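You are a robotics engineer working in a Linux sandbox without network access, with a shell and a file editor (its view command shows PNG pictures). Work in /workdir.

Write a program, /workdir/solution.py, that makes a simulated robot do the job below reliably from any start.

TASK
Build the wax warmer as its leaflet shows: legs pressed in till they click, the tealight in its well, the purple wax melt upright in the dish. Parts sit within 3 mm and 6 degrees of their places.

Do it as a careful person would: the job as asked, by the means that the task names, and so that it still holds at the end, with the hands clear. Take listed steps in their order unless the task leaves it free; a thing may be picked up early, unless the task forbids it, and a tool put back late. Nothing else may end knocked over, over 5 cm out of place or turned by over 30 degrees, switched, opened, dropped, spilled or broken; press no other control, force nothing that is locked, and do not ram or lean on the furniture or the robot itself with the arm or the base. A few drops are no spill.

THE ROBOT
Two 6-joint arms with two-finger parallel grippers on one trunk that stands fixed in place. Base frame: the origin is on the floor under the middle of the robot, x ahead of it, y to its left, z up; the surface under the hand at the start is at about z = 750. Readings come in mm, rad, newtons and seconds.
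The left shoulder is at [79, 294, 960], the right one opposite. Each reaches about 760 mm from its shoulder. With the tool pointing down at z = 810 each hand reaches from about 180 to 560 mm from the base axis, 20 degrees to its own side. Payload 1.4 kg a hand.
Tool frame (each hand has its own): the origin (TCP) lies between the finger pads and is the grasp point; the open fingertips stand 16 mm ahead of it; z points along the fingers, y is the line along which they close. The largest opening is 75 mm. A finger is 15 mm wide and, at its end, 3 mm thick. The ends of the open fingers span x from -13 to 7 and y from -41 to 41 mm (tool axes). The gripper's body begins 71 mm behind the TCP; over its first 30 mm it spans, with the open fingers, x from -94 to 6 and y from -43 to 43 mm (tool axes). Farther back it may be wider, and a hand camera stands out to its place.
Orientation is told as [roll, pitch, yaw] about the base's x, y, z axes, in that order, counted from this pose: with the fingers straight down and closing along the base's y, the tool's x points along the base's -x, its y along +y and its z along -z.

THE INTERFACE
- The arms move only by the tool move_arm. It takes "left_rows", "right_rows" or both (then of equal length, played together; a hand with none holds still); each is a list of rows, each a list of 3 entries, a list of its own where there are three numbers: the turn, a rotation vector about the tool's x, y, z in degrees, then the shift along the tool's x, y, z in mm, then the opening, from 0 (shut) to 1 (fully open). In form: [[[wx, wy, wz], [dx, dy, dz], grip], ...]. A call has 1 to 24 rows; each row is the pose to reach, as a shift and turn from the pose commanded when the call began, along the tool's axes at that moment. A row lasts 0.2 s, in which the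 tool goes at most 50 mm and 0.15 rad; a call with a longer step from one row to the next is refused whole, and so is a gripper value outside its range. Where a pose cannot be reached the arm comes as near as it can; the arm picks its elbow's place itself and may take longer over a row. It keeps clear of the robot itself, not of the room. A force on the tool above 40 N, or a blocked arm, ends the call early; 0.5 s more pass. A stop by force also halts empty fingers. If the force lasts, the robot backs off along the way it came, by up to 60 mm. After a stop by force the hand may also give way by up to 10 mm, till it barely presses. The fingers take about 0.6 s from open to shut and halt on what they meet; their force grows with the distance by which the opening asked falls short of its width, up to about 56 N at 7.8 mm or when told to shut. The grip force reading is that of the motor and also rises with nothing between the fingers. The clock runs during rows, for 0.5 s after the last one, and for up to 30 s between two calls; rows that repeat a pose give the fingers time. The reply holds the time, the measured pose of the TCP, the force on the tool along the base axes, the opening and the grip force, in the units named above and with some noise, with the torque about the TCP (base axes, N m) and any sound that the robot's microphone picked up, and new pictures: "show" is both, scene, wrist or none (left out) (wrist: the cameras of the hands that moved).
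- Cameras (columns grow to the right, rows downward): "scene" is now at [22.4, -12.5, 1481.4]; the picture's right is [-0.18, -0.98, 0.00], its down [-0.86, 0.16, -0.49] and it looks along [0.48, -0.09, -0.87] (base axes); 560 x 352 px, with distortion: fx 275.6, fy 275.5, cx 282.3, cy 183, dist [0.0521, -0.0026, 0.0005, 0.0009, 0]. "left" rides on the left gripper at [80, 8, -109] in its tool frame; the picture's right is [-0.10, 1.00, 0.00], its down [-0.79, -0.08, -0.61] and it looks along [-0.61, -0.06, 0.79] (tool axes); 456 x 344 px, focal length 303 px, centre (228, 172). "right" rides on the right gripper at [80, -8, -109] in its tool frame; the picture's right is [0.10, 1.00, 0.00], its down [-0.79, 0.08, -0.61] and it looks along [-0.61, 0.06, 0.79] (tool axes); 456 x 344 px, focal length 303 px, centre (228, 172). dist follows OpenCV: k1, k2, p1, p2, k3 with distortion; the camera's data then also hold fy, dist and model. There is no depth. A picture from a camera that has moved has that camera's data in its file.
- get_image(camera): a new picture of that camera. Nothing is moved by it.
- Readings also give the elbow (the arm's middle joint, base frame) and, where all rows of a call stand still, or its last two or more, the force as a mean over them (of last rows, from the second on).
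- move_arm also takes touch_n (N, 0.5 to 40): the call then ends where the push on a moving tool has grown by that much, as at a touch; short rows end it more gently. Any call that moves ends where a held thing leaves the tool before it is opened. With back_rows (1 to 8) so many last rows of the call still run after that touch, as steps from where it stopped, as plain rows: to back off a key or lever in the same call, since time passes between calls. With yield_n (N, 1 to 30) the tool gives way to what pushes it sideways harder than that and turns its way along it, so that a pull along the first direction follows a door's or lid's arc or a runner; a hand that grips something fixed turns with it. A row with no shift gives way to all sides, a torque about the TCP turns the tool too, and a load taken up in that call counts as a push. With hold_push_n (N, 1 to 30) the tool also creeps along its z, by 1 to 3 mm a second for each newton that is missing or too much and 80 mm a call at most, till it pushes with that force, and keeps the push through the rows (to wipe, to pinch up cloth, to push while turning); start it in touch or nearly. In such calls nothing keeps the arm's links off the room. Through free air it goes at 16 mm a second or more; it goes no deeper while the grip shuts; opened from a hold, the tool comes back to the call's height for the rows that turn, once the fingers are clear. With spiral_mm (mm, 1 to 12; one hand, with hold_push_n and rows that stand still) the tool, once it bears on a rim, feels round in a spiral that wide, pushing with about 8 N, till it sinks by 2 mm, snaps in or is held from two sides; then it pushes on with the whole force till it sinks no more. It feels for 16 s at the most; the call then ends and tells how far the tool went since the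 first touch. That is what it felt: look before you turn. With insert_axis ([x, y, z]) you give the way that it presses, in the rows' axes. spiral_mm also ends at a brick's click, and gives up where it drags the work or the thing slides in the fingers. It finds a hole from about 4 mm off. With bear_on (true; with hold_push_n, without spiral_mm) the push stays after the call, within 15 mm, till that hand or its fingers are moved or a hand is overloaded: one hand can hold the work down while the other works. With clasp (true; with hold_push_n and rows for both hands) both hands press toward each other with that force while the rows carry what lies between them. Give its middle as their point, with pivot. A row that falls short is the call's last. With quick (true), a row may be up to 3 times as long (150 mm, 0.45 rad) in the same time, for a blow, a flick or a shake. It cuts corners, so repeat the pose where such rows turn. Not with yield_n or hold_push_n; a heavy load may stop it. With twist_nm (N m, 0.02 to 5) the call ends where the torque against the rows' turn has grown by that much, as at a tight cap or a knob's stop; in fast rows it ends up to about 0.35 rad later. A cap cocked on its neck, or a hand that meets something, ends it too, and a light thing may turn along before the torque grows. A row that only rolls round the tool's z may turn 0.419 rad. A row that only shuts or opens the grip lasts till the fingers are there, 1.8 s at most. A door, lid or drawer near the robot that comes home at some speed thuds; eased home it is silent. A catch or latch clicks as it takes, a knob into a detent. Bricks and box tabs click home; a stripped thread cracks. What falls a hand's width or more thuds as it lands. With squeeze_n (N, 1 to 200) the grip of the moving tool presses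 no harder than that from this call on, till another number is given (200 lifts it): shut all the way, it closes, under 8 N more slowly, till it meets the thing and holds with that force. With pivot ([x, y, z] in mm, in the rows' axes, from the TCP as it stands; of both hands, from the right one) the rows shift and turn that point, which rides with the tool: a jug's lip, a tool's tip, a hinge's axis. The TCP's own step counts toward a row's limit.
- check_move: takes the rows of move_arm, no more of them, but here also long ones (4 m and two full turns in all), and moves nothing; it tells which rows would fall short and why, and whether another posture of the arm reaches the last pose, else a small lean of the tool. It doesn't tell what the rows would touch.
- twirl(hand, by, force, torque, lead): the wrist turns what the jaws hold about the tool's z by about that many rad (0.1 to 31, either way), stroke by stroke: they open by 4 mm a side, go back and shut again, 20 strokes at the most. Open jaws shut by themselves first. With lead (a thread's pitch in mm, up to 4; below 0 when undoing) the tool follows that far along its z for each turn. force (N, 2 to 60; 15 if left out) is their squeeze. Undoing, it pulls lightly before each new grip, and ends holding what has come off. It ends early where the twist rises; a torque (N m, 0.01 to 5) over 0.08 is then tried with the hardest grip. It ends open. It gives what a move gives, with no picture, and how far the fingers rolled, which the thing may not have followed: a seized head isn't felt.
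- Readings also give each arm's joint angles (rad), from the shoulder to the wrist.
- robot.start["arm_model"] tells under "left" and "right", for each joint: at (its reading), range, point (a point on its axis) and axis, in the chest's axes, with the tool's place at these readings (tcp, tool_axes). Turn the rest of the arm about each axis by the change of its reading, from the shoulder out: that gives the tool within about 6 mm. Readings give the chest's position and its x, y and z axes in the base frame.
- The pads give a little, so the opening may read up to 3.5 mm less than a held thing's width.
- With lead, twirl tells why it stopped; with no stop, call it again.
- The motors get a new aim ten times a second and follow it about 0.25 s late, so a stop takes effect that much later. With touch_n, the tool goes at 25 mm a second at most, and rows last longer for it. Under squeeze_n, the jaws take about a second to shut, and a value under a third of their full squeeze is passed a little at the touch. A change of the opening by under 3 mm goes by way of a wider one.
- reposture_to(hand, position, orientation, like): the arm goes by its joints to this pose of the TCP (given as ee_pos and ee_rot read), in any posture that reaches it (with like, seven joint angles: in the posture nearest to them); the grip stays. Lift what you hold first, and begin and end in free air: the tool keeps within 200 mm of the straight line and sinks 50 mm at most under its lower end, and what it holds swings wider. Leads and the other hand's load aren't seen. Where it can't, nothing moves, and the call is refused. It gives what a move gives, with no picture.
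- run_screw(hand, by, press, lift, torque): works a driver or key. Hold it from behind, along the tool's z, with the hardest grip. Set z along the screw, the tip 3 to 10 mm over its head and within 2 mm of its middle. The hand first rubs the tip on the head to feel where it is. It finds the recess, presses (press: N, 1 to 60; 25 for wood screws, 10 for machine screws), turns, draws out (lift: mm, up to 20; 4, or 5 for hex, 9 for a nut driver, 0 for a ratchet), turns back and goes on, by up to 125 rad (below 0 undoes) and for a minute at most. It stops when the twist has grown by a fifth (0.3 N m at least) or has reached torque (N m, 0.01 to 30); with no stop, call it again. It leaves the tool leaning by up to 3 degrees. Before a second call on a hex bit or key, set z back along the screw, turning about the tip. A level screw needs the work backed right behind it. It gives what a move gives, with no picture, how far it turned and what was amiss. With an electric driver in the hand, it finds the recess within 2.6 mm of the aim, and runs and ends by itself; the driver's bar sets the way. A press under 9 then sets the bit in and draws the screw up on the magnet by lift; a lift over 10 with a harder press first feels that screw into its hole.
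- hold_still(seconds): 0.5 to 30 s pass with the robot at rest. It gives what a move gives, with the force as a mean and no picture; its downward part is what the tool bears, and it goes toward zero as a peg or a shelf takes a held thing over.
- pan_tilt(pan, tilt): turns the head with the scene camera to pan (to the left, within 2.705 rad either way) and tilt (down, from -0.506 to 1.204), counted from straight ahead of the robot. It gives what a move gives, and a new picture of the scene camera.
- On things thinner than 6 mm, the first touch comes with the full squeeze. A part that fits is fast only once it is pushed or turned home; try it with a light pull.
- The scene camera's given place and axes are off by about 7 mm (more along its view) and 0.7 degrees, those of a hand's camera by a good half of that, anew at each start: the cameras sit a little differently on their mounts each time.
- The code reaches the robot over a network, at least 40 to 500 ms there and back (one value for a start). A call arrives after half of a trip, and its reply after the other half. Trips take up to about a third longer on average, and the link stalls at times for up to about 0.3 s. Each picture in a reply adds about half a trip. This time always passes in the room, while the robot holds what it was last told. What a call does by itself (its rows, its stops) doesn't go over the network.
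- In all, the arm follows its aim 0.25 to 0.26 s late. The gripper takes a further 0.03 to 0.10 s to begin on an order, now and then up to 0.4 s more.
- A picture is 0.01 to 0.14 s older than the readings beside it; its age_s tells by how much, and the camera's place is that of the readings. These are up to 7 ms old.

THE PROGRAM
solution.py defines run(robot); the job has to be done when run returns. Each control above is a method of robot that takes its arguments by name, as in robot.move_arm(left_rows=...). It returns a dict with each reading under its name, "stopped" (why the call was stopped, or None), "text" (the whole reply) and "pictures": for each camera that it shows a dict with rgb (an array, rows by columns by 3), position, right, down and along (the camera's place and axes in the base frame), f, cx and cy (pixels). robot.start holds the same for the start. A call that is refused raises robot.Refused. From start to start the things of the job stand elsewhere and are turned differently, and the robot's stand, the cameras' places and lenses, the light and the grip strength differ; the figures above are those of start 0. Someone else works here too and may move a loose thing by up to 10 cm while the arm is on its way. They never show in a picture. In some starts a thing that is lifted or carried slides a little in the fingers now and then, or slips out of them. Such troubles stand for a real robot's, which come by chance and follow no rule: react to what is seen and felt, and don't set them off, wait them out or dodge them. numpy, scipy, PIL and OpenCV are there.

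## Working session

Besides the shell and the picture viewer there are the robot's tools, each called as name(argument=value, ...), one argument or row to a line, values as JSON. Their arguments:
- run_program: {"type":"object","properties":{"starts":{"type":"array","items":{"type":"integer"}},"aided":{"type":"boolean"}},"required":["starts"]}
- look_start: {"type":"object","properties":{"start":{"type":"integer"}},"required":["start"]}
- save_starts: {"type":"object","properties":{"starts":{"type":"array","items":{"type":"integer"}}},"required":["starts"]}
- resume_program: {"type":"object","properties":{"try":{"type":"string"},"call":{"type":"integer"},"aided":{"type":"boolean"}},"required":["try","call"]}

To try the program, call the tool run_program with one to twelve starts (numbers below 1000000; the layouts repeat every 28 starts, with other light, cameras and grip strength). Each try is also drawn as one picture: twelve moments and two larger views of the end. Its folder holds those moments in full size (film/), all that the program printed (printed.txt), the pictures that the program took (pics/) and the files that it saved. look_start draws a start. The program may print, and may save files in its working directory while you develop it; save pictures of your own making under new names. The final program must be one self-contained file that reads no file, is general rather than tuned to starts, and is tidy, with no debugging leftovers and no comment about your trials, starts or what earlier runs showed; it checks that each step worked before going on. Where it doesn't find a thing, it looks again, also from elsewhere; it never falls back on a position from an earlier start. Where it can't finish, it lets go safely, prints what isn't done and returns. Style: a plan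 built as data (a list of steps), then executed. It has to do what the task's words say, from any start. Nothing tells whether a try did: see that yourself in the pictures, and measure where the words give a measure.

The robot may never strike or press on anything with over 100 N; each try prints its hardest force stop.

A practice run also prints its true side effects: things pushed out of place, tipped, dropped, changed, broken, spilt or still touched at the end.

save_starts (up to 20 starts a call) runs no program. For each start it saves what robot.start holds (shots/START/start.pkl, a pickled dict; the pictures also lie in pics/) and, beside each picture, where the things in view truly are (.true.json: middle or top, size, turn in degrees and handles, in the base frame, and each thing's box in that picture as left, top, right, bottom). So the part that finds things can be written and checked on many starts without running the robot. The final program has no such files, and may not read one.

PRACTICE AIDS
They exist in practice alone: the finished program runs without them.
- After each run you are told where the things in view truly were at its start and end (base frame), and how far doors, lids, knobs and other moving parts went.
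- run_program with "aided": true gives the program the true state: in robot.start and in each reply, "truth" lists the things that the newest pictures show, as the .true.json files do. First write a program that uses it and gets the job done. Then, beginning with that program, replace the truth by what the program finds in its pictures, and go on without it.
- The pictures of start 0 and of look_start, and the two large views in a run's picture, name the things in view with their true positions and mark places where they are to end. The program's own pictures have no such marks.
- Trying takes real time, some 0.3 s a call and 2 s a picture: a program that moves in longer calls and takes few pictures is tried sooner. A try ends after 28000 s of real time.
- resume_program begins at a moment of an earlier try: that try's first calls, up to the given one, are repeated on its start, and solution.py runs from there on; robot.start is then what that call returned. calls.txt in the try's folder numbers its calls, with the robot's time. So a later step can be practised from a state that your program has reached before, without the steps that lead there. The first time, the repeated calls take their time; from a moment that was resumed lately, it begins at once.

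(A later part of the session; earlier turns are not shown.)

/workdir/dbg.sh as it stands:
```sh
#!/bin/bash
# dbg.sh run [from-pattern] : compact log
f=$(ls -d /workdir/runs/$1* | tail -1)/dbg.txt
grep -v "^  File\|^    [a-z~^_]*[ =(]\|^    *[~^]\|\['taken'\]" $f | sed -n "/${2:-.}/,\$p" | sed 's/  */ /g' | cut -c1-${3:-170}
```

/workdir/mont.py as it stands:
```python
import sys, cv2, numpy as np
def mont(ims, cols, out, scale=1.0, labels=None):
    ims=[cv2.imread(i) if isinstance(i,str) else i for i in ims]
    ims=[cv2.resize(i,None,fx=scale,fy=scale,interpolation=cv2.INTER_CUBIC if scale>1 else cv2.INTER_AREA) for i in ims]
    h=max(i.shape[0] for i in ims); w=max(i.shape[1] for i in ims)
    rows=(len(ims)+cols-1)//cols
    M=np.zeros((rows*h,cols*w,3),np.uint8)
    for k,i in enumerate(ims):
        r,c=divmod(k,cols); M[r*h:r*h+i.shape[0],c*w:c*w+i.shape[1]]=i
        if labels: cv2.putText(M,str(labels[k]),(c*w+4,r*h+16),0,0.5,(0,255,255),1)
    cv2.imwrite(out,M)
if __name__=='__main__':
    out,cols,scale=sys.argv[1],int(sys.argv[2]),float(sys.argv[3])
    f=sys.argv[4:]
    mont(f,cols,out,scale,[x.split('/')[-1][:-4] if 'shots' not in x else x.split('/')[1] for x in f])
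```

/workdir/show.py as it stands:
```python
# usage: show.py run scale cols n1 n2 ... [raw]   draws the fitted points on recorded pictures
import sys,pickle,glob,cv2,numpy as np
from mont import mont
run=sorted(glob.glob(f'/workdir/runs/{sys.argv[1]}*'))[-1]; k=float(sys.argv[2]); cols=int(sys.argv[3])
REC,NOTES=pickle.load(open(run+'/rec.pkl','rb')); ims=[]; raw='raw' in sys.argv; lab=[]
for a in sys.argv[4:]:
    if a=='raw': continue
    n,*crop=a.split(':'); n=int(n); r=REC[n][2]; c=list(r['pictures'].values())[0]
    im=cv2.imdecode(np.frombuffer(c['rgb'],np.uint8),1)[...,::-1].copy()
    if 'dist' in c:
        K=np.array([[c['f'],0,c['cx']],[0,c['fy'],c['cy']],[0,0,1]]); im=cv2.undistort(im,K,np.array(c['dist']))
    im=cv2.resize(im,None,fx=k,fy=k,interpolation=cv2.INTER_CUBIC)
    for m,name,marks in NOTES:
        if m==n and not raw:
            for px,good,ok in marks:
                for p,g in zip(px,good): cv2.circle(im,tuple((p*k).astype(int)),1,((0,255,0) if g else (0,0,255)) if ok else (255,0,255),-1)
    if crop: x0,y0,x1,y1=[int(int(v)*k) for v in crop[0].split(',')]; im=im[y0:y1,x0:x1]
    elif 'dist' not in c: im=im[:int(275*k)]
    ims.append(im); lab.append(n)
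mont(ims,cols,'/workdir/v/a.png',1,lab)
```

```bash
cd /workdir; ./dbg.sh 019_start1 "GRASP leg 1" 130 | grep -v "hold_still" | sed -n '18,130p'
```

```text
MISHAP the right hand met something
 #89 l n8 p [ 186.8 526.5 1129. ] F [0 0 0] w 74.9 lag [ 0 7 -13 3 -2 -3]
survey cpu 26
 #90 l n3 p [ 187.5 531.3 1057.8] F [0 1 1] w 74.9 lag [-1 1 0 1 3 -6]
 #91 r n12 p [ 300.4 -184.2 1048.1] F [ 1 0 -1] w 10.8 lag [ -5 -12 3 3 -3 -6]
MISHAP the right hand met something
 #92 l n9 p [ 186.8 531.3 1128.4] F [-1 0 -3] w 74.9 lag [-7 -2 -6 -1 -6 -4]
survey cpu 27
 #93 r n18 p [ 196.5 -529.6 1048.8] F [0 0 0] w 10.8 lag [-3 -4 1 -6 -3 2]
 pic #94 s base(71 100 d0.0) leg b(12 100 d0.0) ring(49 100 d0.1) dish(37 100 d0.0) melt(16 100 d0.0)
inspect cpu 28
place cpu 28
 #95 r n24 p [ 469.3 -105.9 964.4] F [-1 0 -1] w 10.8 
 #96 r n6 p [546.6 -70.7 877.3] F [-3 -1 -1] w 10.8 lag [ 2 -1 -2 -14 5 8]
 pic #98 r leg(48 90 d0.9)
 = off [ 0.2 1.5 52.3] tilt 0.6 in hand [26.3 -0. 56.2] -29.6
 #99 r n3 p [545. -71.4 854.5] F [ 0 0 -1] w 10.8 lag [ 1 0 3 -12 5 0]
watch cpu 30
 pic #101 r base(47 97 d0.5) leg(49 93 d0.1)
 pic #102 l 
 = off [-2.3 0.3 29.3] tilt 0.5 in hand [26.4 -0.1 56.2] -29.8
 #103 r n1 p [546.2 -71.6 846.2] F [-1 -1 0] w 10.8 lag [-1 2 -2 -8 2 -4]
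 #104 r n3 p [549.1 -75.2 840. ] F [ 0 0 -2] w 10.8 lag [ -1 1 3 -10 -6 -4]
 #105 r n6 p [544.9 -71.1 837.7] F [ 0 -1 -1] w 10.8 lag [-5 2 -4 -6 -5 -4]
 #106 r n6 p [547.6 -71.9 839.7] F [0 0 0] w 10.8 lag [-3 3 -7 1 1 -3]
 #107 r n6 p [546.8 -72.1 840.8] F [-2 0 -1] w 10.8 lag [-5 3 -1 -6 -6 -6]
 pic #109 r base(47 93 d0.3) leg(49 90 d0.3)
 pic #110 l 
 = off [ 0.4 -0.5 15.6] tilt 0.2 in hand [26.1 -0. 56.4] -29.8
 #111 r n5 p [547.8 -71.9 834.6] F [1 1 1] w 10.8 lag [-4 9 1 -7 -3 -6]
 #112 r n4 p [547.2 -71.4 829.3] F [2 1 5] w 10.8 lag [-2 35 27 47 5 -6]
 #113 r n2 p [546.1 -70.4 826.3] F [-2 0 8] w 10.8 lag [-5 56 43 63 3 -6]
 #114 r n2 p [546.4 -71.7 822.4] F [ 0 0 13] w 10.8 ['heard: snap'] lag [-2 74 48 99 3 -4]
 #115 r n7 p [547.7 -70.6 826.1] F [0 1 2] w 10.8 lag [-4 3 4 -7 4 -4]
 pic #117 r base(47 81 d0.6) base(41 100 d0.7) base(52 92 d0.1) leg(36 86 d0.8)
 pic #118 l 
 = off [ 1.7 -0.7 0.2] tilt 0.4 in hand [26.9 -0. 56.1] -30.1
release cpu 33
 #119 r n2 p [548.3 -71.6 825.4] F [ 0 -1 1] w 26.0 lag [-1 2 3 -5 6 -3]
 #120 r n6 p [551.3 -71.3 843.1] F [-1 -1 0] w 26.0 lag [-2 -8 -8 9 -1 -2]
 #121 r n6 p [552.2 -73.1 902.1] F [ 0 -1 0] w 26.0 lag [ 2 -11 -4 6 -1 0]
verify cpu 33
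 pic #123 l 
 pic #124 r leg(40 100 d0.8)
 = off [ 1.8 -0.7 0. ] tilt 0.6
survey cpu 34
 #125 l n3 p [ 186.7 527.5 1057.8] F [0 0 0] w 74.9 lag [ 2 5 10 -11 0 2]
 #126 r n12 p [ 299.1 -188.9 1057.8] F [0 0 1] w 26.0 lag [ 5 -3 9 -4 -1 -1]
 #127 r n18 p [ 199.4 -530.1 1050.9] F [0 1 0] w 26.0 lag [-2 6 -8 5 -2 2]
 pic #128 s base(62 100 d0.2) leg b(12 100 d0.1) ring(49 100 d0.1) dish(37 100 d0.0) melt(16 100 d0.0)
inspect cpu 35
GRASP leg 2 pressed in right pitch 45 head -5 cpu 39
pick cpu 39
 #129 r n2 p [ 199.2 -529.9 1050.9] F [-1 -1 0] w 40.0 lag [-2 6 -8 3 -2 0]
 #130 r n24 p [ 541.1 -27. 1086. ] F [-3 -2 -1] w 40.0 
 #131 r n12 p [504.9 73.3 912.7] F [1 2 1] w 40.0 lag [-2 2 7 2 -4 3]
 pic #133 r leg(25 100 d2.5)
 #134 r n4 p [502.2 70.7 860.1] F [0 0 1] w 40.0 lag [-4 6 5 -4 -3 -3]
 pic #136 r leg(70 100 d1.3)
 #137 r n3 p [502.7 70.2 846.6] F [-1 -1 0] w 40.0 lag [-4 12 -5 2 -4 -4]
 #138 r n4 p [503.4 71.2 843.9] F [-2 -2 0] w 40.0 lag [ -4 -2 15 -16 -6 -5]
 #139 r n6 p [503.1 71.4 845.4] F [-1 0 0] w 40.0 lag [-2 4 -1 2 0 -2]
 pic #141 r leg(75 96 d0.4)
 #142 r n5 p [504.4 69.8 828.5] F [ 0 -1 1] w 40.0 lag [ 1 6 1 -3 6 4]
 pic #144 r leg(82 96 d0.8)
 #145 r n2 p [504.3 70.6 828.7] F [0 0 0] w 11.0 lag [ 0 7 1 -1 6 -1]
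 #146 r n6 p [503.8 67.6 859.5] F [ 0 -1 -2] w 11.0 lag [ 0 -13 -10 -1 5 0]
place cpu 43
 #147 r n24 p [416.2 -92.1 965.4] F [ 1 0 -1] w 11.0 
 #148 r n10 p [ 528.4 -132.5 876.4] F [-2 -1 -1] w 11.0 lag [ 2 2 -7 -1 16 15]
 pic #150 r leg(58 76 d1.2) leg(61 84 d1.2) leg(57 71 d12.1) leg(57 77 d16.6) leg(61 67 d24.9) leg!(66 55 d0.0) leg!(58 53 d0.0)
 = off [ 1.2 5.3 53. ] tilt 1.5 in hand [39.8 0.2 46.4] -43.4
 #151 r n4 p [ 527.4 -137.7 853.5] F [0 1 0] w 11.0 lag [-1 3 -2 0 6 5]
watch cpu 46
 pic #153 r base(40 100 d1.1) leg(61 80 d0.2) leg(61 80 d0.3) leg(56 76 d10.6) leg(57 71 d16.4) leg(61 56 d22.1) leg!(71 52 d0.0) 
 pic #154 l 
 = off [-0.1 -0. 30.1] tilt 0.3 in hand [39.9 0.1 46.2] -43.8
 #155 r n1 p [ 526.7 -138.1 844.1] F [0 1 0] w 11.0 lag [ -2 -1 4 -10 10 2]
 #156 r n4 p [ 527.4 -137.3 837.2] F [-1 -1 0] w 11.0 lag [-2 0 0 -6 2 -8]
 pic #158 r base(42 90 d0.3) leg(62 81 d0.2) leg(62 81 d0.3) leg(53 67 d6.7) leg(56 85 d12.4) leg(51 62 d2.9) leg(52 62 d3.3) leg(
 pic #159 l 
 = off [ 0.2 0.3 14.1] tilt 0.5 in hand [39.9 0. 46.3] -43.2
 #160 r n4 p [ 527.2 -137.6 833.6] F [0 0 1] w 11.0 lag [ -1 7 7 -19 2 -8]
 #161 r n3 p [ 526.9 -137.4 827.8] F [ 0 -2 5] w 11.0 lag [ 1 34 15 24 -36 2]
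 #162 r n2 p [ 526.4 -136.6 826.4] F [0 0 9] w 11.0 lag [ 0 56 31 23 -58 3]
 #163 r n2 p [ 525.7 -135.8 821.5] F [ 0 0 11] w 11.0 ['heard: snap'] lag [ -1 68 40 36 -78 -2]
 #164 r n6 p [ 527.4 -137.5 825.2] F [ 0 -1 0] w 11.0 lag [ 0 6 2 -11 6 -1]
 pic #166 r base(48 84 d0.2) base(36 85 d0.6) leg(49 69 d0.5) leg(49 69 d1.1) leg(42 75 d1.4) leg(47 69 d2.1) leg(42 82 d2.0) leg(
 pic #167 l 
 = off [ 2.7 -3.9 -26.8] tilt 2.9 in hand [55.8 -0.4 70.1] -40.7
release cpu 51
 #168 r n2 p [ 528.2 -136.8 824.9] F [1 0 1] w 26.0 lag [-1 6 1 -5 4 -1]
 #169 r n6 p [ 530.7 -135.7 843.9] F [ 0 0 -1] w 26.0 lag [ -1 -13 5 -6 2 -6]
 #170 r n3 p [ 529.1 -136.6 874.5] F [1 0 0] w 26.0 lag [-1 -6 -4 -5 3 -6]
verify cpu 51
 pic #172 l 
 pic #173 r leg(28 58 d2.8) leg(32 60 d1.4)
 = off [ 5. -6. -27.6] tilt 6.7
MISHAP the leg does not sit in its place
 #174 l n9 p [ 187.4 526.8 1128.2] F [ 0 -1 0] w 74.9 lag [ 0 1 -7 0 0 -1]
 #175 r n7 p [ 531.2 -136.9 944.2] F [-1 0 -1] w 26.0 lag [ 1 -7 -4 4 3 -1]
survey cpu 51
 #176 r n24 p [ 303.6 -170.7 1059.3] F [1 1 0] w 26.0 
 #177 r n1 p [ 294.1 -173.1 1055.7] F [2 2 1] w 26.0 lag [ 3 -5 4 0 -1 -3]
 #178 r n18 p [ 198.6 -529.6 1059.8] F [ 1 0 -1] w 26.0 lag [-3 -5 5 -3 -2 -3]
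 pic #179 s base(51 100 d0.1) leg b(14 81 d0.1) ring(49 100 d0.1) dish(37 100 d0.0) melt(16 100 d0.0)
inspect cpu 54
GRASP leg 2 pressed in right pitch 40 head -47 cpu 56
pick cpu 56
 #180 r n2 p [ 198.8 -529.6 1059.8] F [0 0 0] w 39.7 lag [-5 -5 5 -2 -3 -3]
 #181 r n24 p [ 534.9 -129.1 966.8] F [2 3 1] w 39.7 
 #182 r n5 p [ 523.6 -137.8 870.8] F [-1 0 1] w 39.7 lag [ 0 -4 10 -2 -2 3]
 pic #184 r leg!(30 3 d0.0) leg(31 60 d2.0)
```

```bash
cd /workdir && ./dbg.sh 019_start5 "GRASP ring" 130 | grep -v "hold_still" | sed -n '1,125p'; ./dbg.sh 019_start5 | grep -B6 "met some" | cut -c1-130;  ./dbg.sh 019_start4 | sed -n '8,22p'
```

```text
GRASP ring on the legs right pitch 25 head 71 cpu 79
pick cpu 79
 #263 r n2 p [ 189.5 -528.8 1056.1] F [ 0 -1 0] w 47.9 lag [ 5 3 4 -3 -1 8]
 #264 r n24 p [397.2 18.3 989.9] F [-2 0 0] w 47.9 
 #265 r n10 p [325.3 105.3 864.3] F [0 1 2] w 47.9 lag [ 1 4 1 1 -1 -3]
 pic #267 r ring(124 90 d2.8) leg b!(24 42 d0.0)
 #268 r n4 p [327.1 105.2 818. ] F [0 0 0] w 47.9 lag [-4 10 -1 -3 -1 -5]
 pic #270 r ring(198 87 d1.4)
 #271 r n3 p [336.1 100.9 802.9] F [0 0 0] w 47.9 lag [-3 10 -4 2 -4 -4]
 #272 r n6 p [332.8 100.9 800. ] F [-1 -1 0] w 47.9 lag [ 1 7 -11 7 0 -2]
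 #273 r n6 p [332.4 106.5 806.8] F [-1 0 0] w 47.9 lag [-5 10 -2 4 -7 -6]
 #274 r n4 p [331.3 100.6 801. ] F [-1 -2 0] w 47.9 lag [ -2 11 -13 7 -1 0]
 pic #276 r ring(206 84 d1.7) ring(163 86 d1.8)
 #277 r n5 p [331.1 106.8 782.8] F [0 0 0] w 47.9 lag [ 4 4 -3 5 -1 2]
 pic #279 r ring(197 76 d1.8) ring(155 80 d1.6)
 #280 r n2 p [330.3 106.3 781.8] F [0 1 2] w 26.9 lag [ 3 3 -4 5 -2 0]
 #281 r n5 p [328. 104.7 809.7] F [ 1 0 -2] w 26.9 lag [ 5 -16 -14 -1 4 7]
place cpu 83
 #282 r n13 p [452.3 -66. 912.9] F [ 0 1 -2] w 26.9 lag [ -3 -5 -6 -10 3 2]
 pic #284 r ring(189 82 d2.6) ring(189 79 d2.7) leg!(9 56 d0.0)
 = off [ 0.6 1.7 51.2] tilt 0.4 yaw 2.3 in hand [ 0.9 -37.3 16.9] -24.7
 #285 r n3 p [452.4 -67.4 894.2] F [ 0 2 -2] w 26.9 lag [ -2 0 -13 -5 7 5]
watch cpu 85
 pic #287 r base(32 97 d1.1) ring(189 81 d0.0) ring(189 80 d0.1)
 pic #288 l 
 = off [-0.7 0.3 32.1] tilt 0.2 yaw 0.3 in hand [ 0.9 -37.2 16.9] -24.6
 #289 r n2 p [453.9 -66.8 885.4] F [-1 -1 0] w 26.9 lag [ -4 2 -12 -4 -1 -2]
 #290 r n3 p [452.1 -67.4 878.8] F [ 1 0 -1] w 26.9 lag [ -4 7 -13 -8 -5 -10]
 #291 r n4 p [454.3 -66.5 875.6] F [ 0 -1 -2] w 26.9 lag [-3 1 -9 -4 0 -9]
 #292 r n5 p [452.5 -66.6 876.5] F [0 1 0] w 26.9 lag [-6 -1 -8 -6 -1 -7]
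 #293 r n5 p [453.8 -69.3 877.7] F [ 1 1 -1] w 26.9 lag [ 0 -1 -5 -11 1 -7]
 pic #295 r base(26 97 d0.4) ring(189 82 d0.0) ring(189 83 d0.0)
 pic #296 l 
 = off [ 0.7 -2.1 15.5] tilt 0.0 yaw -0.2 in hand [ 0.9 -37.2 16.9] -24.5
 #297 r n5 p [452.4 -66.6 876.1] F [-2 0 0] w 26.9 lag [ -3 0 -11 -4 -1 -4]
 #298 r n5 p [452.2 -66.7 878.7] F [ 1 1 -1] w 26.9 lag [-4 3 -9 -8 -1 -8]
 #299 r n5 p [453.1 -67.1 876.7] F [ 0 0 -1] w 26.9 lag [ -5 1 -6 -10 -4 -9]
 pic #301 r base(24 100 d0.2) ring(189 83 d0.0) ring(187 81 d0.1) leg!(24 50 d0.0)
 pic #302 l 
 = off [ 0.1 0.1 14.6] tilt 0.2 yaw -0.0 in hand [ 0.9 -37.2 17. ] -24.5
 #303 r n8 p [454.1 -67.5 863.1] F [-1 0 0] w 26.9 lag [ -3 2 1 -17 -4 -9]
 #304 r n1 p [453.7 -67.4 862.7] F [-1 1 1] w 26.9 lag [-3 12 8 -4 -7 -4]
 #305 r n1 p [453.9 -67. 863.5] F [0 1 0] w 26.9 lag [ -5 2 0 -15 -5 -5]
 pic #307 r base(26 97 d0.7) ring(179 85 d0.0) leg!(10 30 d0.0)
 pic #308 l 
 = off [ 1.3 -0.4 1.3] tilt 0.2 yaw 0.0 in hand [ 0.9 -37.2 17. ] -24.7
release cpu 91
 #309 r n2 p [454.6 -67. 863.4] F [0 0 0] w 41.9 lag [ -4 1 -1 -11 -3 -7]
 #310 r n6 p [458.8 -65.7 882.6] F [-1 0 1] w 41.9 lag [-1 -9 -8 3 1 -7]
 #311 r n2 p [457.8 -64.3 896.3] F [-2 -2 -1] w 41.9 lag [ -5 -5 -10 4 0 -7]
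verify cpu 91
 pic #313 l 
 pic #314 r ring(185 91 d0.5)
 = off [ 1. -1.1 1.2] tilt 0.4 yaw 0.1
survey cpu 91
 #315 r n10 p [ 286.9 -174.2 1057.1] F [0 1 1] w 41.9 lag [ 5 -1 5 -1 0 4]
 #316 r n19 p [ 192.1 -524. 1053.2] F [1 0 0] w 41.9 lag [ 2 3 -8 7 -5 -1]
 pic #317 s base(26 100 d0.1) leg b(16 89 d0.1) dish(40 78 d0.0) [purple 0.98]
inspect cpu 92
GRASP dish in the ring right pitch 25 head 0 cpu 94
pick cpu 94
 #318 r n2 p [ 192. -523.3 1052.7] F [-1 0 1] w 74.8 lag [ 3 0 -6 2 -1 -1]
 #319 r n13 p [ 363.7 -311.8 861.2] F [0 1 0] w 74.8 lag [11 4 -3 -2 0 2]
 pic #321 r dish(132 100 d1.9)
 #322 r n4 p [ 365.4 -310.9 812.7] F [0 1 1] w 74.8 lag [ 9 2 6 -7 5 5]
 pic #324 r dish(180 96 d0.7)
 #325 r n3 p [ 361.6 -313.6 798.2] F [0 0 0] w 74.8 lag [-4 10 -6 1 -6 0]
 #326 r n4 p [ 363.5 -313.8 796.8] F [-1 -1 0] w 74.8 lag [ 0 4 -6 7 -2 0]
 pic #328 r dish(179 88 d0.4)
 #329 r n5 p [ 362.3 -314.8 778.7] F [-1 0 0] w 74.8 lag [ 3 8 -7 4 4 -1]
 pic #331 r dish(176 79 d0.2) dish(176 80 d0.3)
 #332 r n2 p [ 361.8 -315.2 777.8] F [0 0 0] w 56.1 lag [ 1 5 -7 4 1 1]
 #333 r n5 p [ 363.4 -315.8 812.5] F [ 0 0 -2] w 56.1 lag [-1 -9 -4 0 1 -3]
place cpu 98
 #334 r n20 p [471.6 -93.5 920.1] F [-1 -1 -1] w 56.1 lag [ -5 6 -21 4 -9 -11]
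 pic #336 r dish(151 97 d0.5)
 = off [-2.7 4.5 41.7] tilt 0.3 in hand [ 7.1 0.1 29.4] -24.8
 #337 r n3 p [ 476.5 -102.2 906.1] F [-2 -1 -1] w 56.1 lag [-2 5 -2 -3 -3 -3]
watch cpu 100
 pic #339 r base(15 93 d0.5) dish(151 97 d0.0)
 pic #340 l 
 = off [ 2.2 -3. 27.9] tilt 0.2 in hand [ 7.1 0.2 29.4] -24.8
 #341 r n2 p [473.9 -96.9 892.4] F [0 0 0] w 56.1 lag [ 2 -1 -1 0 2 4]
 #342 r n4 p [472.9 -99.3 886.2] F [ 1 0 -1] w 56.1 lag [ -6 1 -8 2 -8 -10]
 #343 r n6 p [474.9 -99. 891. ] F [2 0 0] w 56.1 lag [-5 7 -4 -2 -5 -4]
 #344 r n3 p [475.3 -99.1 887.7] F [0 0 0] w 56.1 lag [-4 5 1 -3 -6 -5]
 #345 r n5 p [ 470.9 -100.9 883.4] F [-1 0 -2] w 56.1 lag [ -1 8 -19 5 -1 -7]
 pic #347 r base(21 100 d0.2) dish(151 97 d0.2)
 pic #348 l 
 = off [-3.6 -1.7 4.9] tilt 0.5 in hand [ 7. 0.2 29.5] -24.8
 #349 r n6 p [475.6 -94. 889.3] F [ 2 0 -1] w 56.1 lag [-10 -1 1 -3 -3 -7]
 #350 r n4 p [ 474.4 -102.1 888.9] F [ 0 -1 -1] w 56.1 lag [-4 5 -4 -4 -4 -7]
 #351 r n4 p [474.5 -99.1 887.3] F [1 1 0] w 56.1 lag [-3 7 -7 1 0 -1]
 pic #353 r base(17 100 d0.4) dish(151 97 d0.1)
 pic #354 l 
 = off [-0.7 -0.3 7.3] tilt 0.2 in hand [ 7.1 0.2 29.5] -24.9
 #355 r n5 p [ 473.4 -100. 877.8] F [ 1 0 -1] w 56.1 lag [-2 8 -8 -2 0 -1]
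 #356 r n1 p [ 472.7 -100.2 873.2] F [1 1 0] w 56.1 lag [-2 6 -2 8 1 1]
 #357 r n1 p [ 473.1 -100. 873.4] F [ 0 0 -1] w 56.1 lag [-2 -3 -7 0 2 1]
 pic #359 r base(22 100 d0.4) dish(151 98 d0.1) leg!(32 47 d0.0)
 pic #360 l 
 = off [-1.5 -1. -5. ] tilt 0.7 in hand [ 7. 0.2 29.6] -24.8
release cpu 105
 #361 r n2 p [473.6 -99.8 873.3] F [0 0 0] w 72.4 lag [-2 -3 -8 3 0 -1]
 #362 r n5 p [ 476.1 -100.5 891.3] F [2 1 0] w 72.4 lag [ 2 -7 -7 4 2 1]
 #363 r n2 p [ 475.9 -100.7 908.7] F [2 1 0] w 72.4 lag [ 2 -6 -13 10 2 1]
verify cpu 105
 pic #365 l 
 pic #366 r dish(175 95 d2.0)
 = off [-0.3 -1. -6.7] tilt 1.5
MISHAP the dish does not sit in its place
 #367 l n9 p [ 188.1 526.9 1131.6] F [-2 0 -1] w 74.9 lag [ 0 -5 -1 -5 6 -1]
survey cpu 106
 #368 r n10 p [ 294. -193.2 1057. ] F [1 0 1] w 72.4 lag [2 1 0 3 0 2]
 #369 r n18 p [ 193.6 -525.3 1051.3] F [ 0 1 -1] w 72.4 lag [-2 4 -6 1 1 -1]
 pic #370 s base(23 95 d0.0) leg b(16 89 d0.0) [purple 0.99]
inspect cpu 107
MISHAP no hand can bring the dish to its place
 #371 l n8 p [ 187. 528.9 1203.7] F [0 0 0] w 74.9 lag [ 7 -4 0 1 7 4]
survey cpu 109
 #372 l n6 p [ 185.2 527. 1054.9] F [0 0 0] w 74.9 lag [ 0 9 -2 1 -5 0]
 pic #373 s base(23 95 d0.0) leg b(16 95 d0.0) [purple 0.99]
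inspect cpu 111
MISHAP no hand can bring the dish to its place
 #374 l n9 p [ 185.9 526.2 1128.3] F [-1 0 0] w 74.9 lag [ 2 -3 -3 -4 3 -2]
inspect cpu 20
GRASP leg 1 pressed in right pitch 25 head 56 cpu 22
pick cpu 22
 #75 r n2 p [ 191.9 -526.8 1054.7] F [0 0 0] w 40.9 lag [-3 1 -1 2 -1 -1]
 #76 r n24 p [ 502. -22.2 1082.1] F [-2 -1 -1] w 40.4 
 #77 r n11 p [470.6 51.6 905.6] F [-4 -1 0] w 40.4 lag [ 3 23 -35 21 4 3]
MISHAP the right hand met something
--
 #197 r n15 p [471.9 155.4 903.2] F [ 0 -1 0] w 40.2 lag [ -2 18 -27 14 -1 -1]
 pic #199 r leg(35 100 d1.8)
 #200 r n4 p [475.4 153.3 854.7] F [1 0 0] w 40.2 lag [ -4 28 -56 36 -8 -6]
 pic #202 r leg(65 100 d2.4)
 #203 r n4 p [479.9 145.7 840. ] F [ 2 3 -1] w 40.2 lag [ 1 6 -28 20 -1 -3]
 #204 r n4 p [479. 152.5 852.5] F [1 2 0] w 40.2 lag [ -1 -4 20 -12 -5 -3]
MISHAP the right hand met something
 #205 l n9 p [ 187.7 526.4 1127.5] F [ 0 0 -1] w 74.9 lag [ 2 -1 -10 -2 2 0]
 #206 r n7 p [477.5 152.9 921.5] F [-3 -2 -1] w 40.2 lag [ 0 -24 36 -23 -2 -1]
MISHAP the right hand met something
 pic #5 s [white 0.64] leafl(34 97 d5.0) leafl(34 100 d1.7) [green 0.99] base(39 100 d4.2) base(37 100 d1.1) base(81 100 d0.7) [wood 0.88] leg b(13 100 d0.9) leg b(13 100
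calibrate cpu 6
MISHAP the left arm has no free way
 #6 l n8 p [ 188.1 525.7 1128.2] F [0 1 0] w 75.0 lag [-1 -2 -7 0 -1 1]
survey cpu 9
 #7 l n3 p [ 190. 529.8 1058.4] F [0 1 0] w 75.0 lag [ 0 -1 1 4 1 2]
 pic #8 s base(80 100 d0.7) leg b(12 100 d0.1) ring(94 94 d0.8) dish(39 94 d0.1) teali(16 86 d0.3) melt(16 100 d0.1)
calibrate cpu 10
MISHAP the left arm has no free way
 #9 l n8 p [ 188.5 527.6 1129.4] F [0 2 0] w 75.0 lag [-2 -2 -4 0 -3 0]
survey cpu 13
 #10 l n3 p [ 190.6 528.4 1057.4] F [0 0 0] w 75.0 lag [-2 -2 2 2 -1 5]
 pic #11 s base(80 100 d0.3) leg b(12 100 d0.0) ring(93 94 d0.6) dish(39 94 d0.0) teali(16 86 d0.2) melt(16 100 d0.1)
calibrate cpu 14
MISHAP the left arm has no free way
```

```bash
cd /workdir && python3 show.py 019_start1 2.2 4 150:130,0,330,260 153:130,0,330,260 166:130,0,330,260 173:130,0,330,260 raw && cp v/a.png v/b.png && python3 show.py 019_start1 2.2 4 150:130,0,330,260 153:130,0,330,260 158:130,0,330,260 144:130,0,330,260 && python3 -c "
import cv2,numpy as np
cv2.imwrite('v/a.png',np.vstack([cv2.imread('v/b.png'),cv2.imread('v/a.png')]))"
```

```text
(no output)
```

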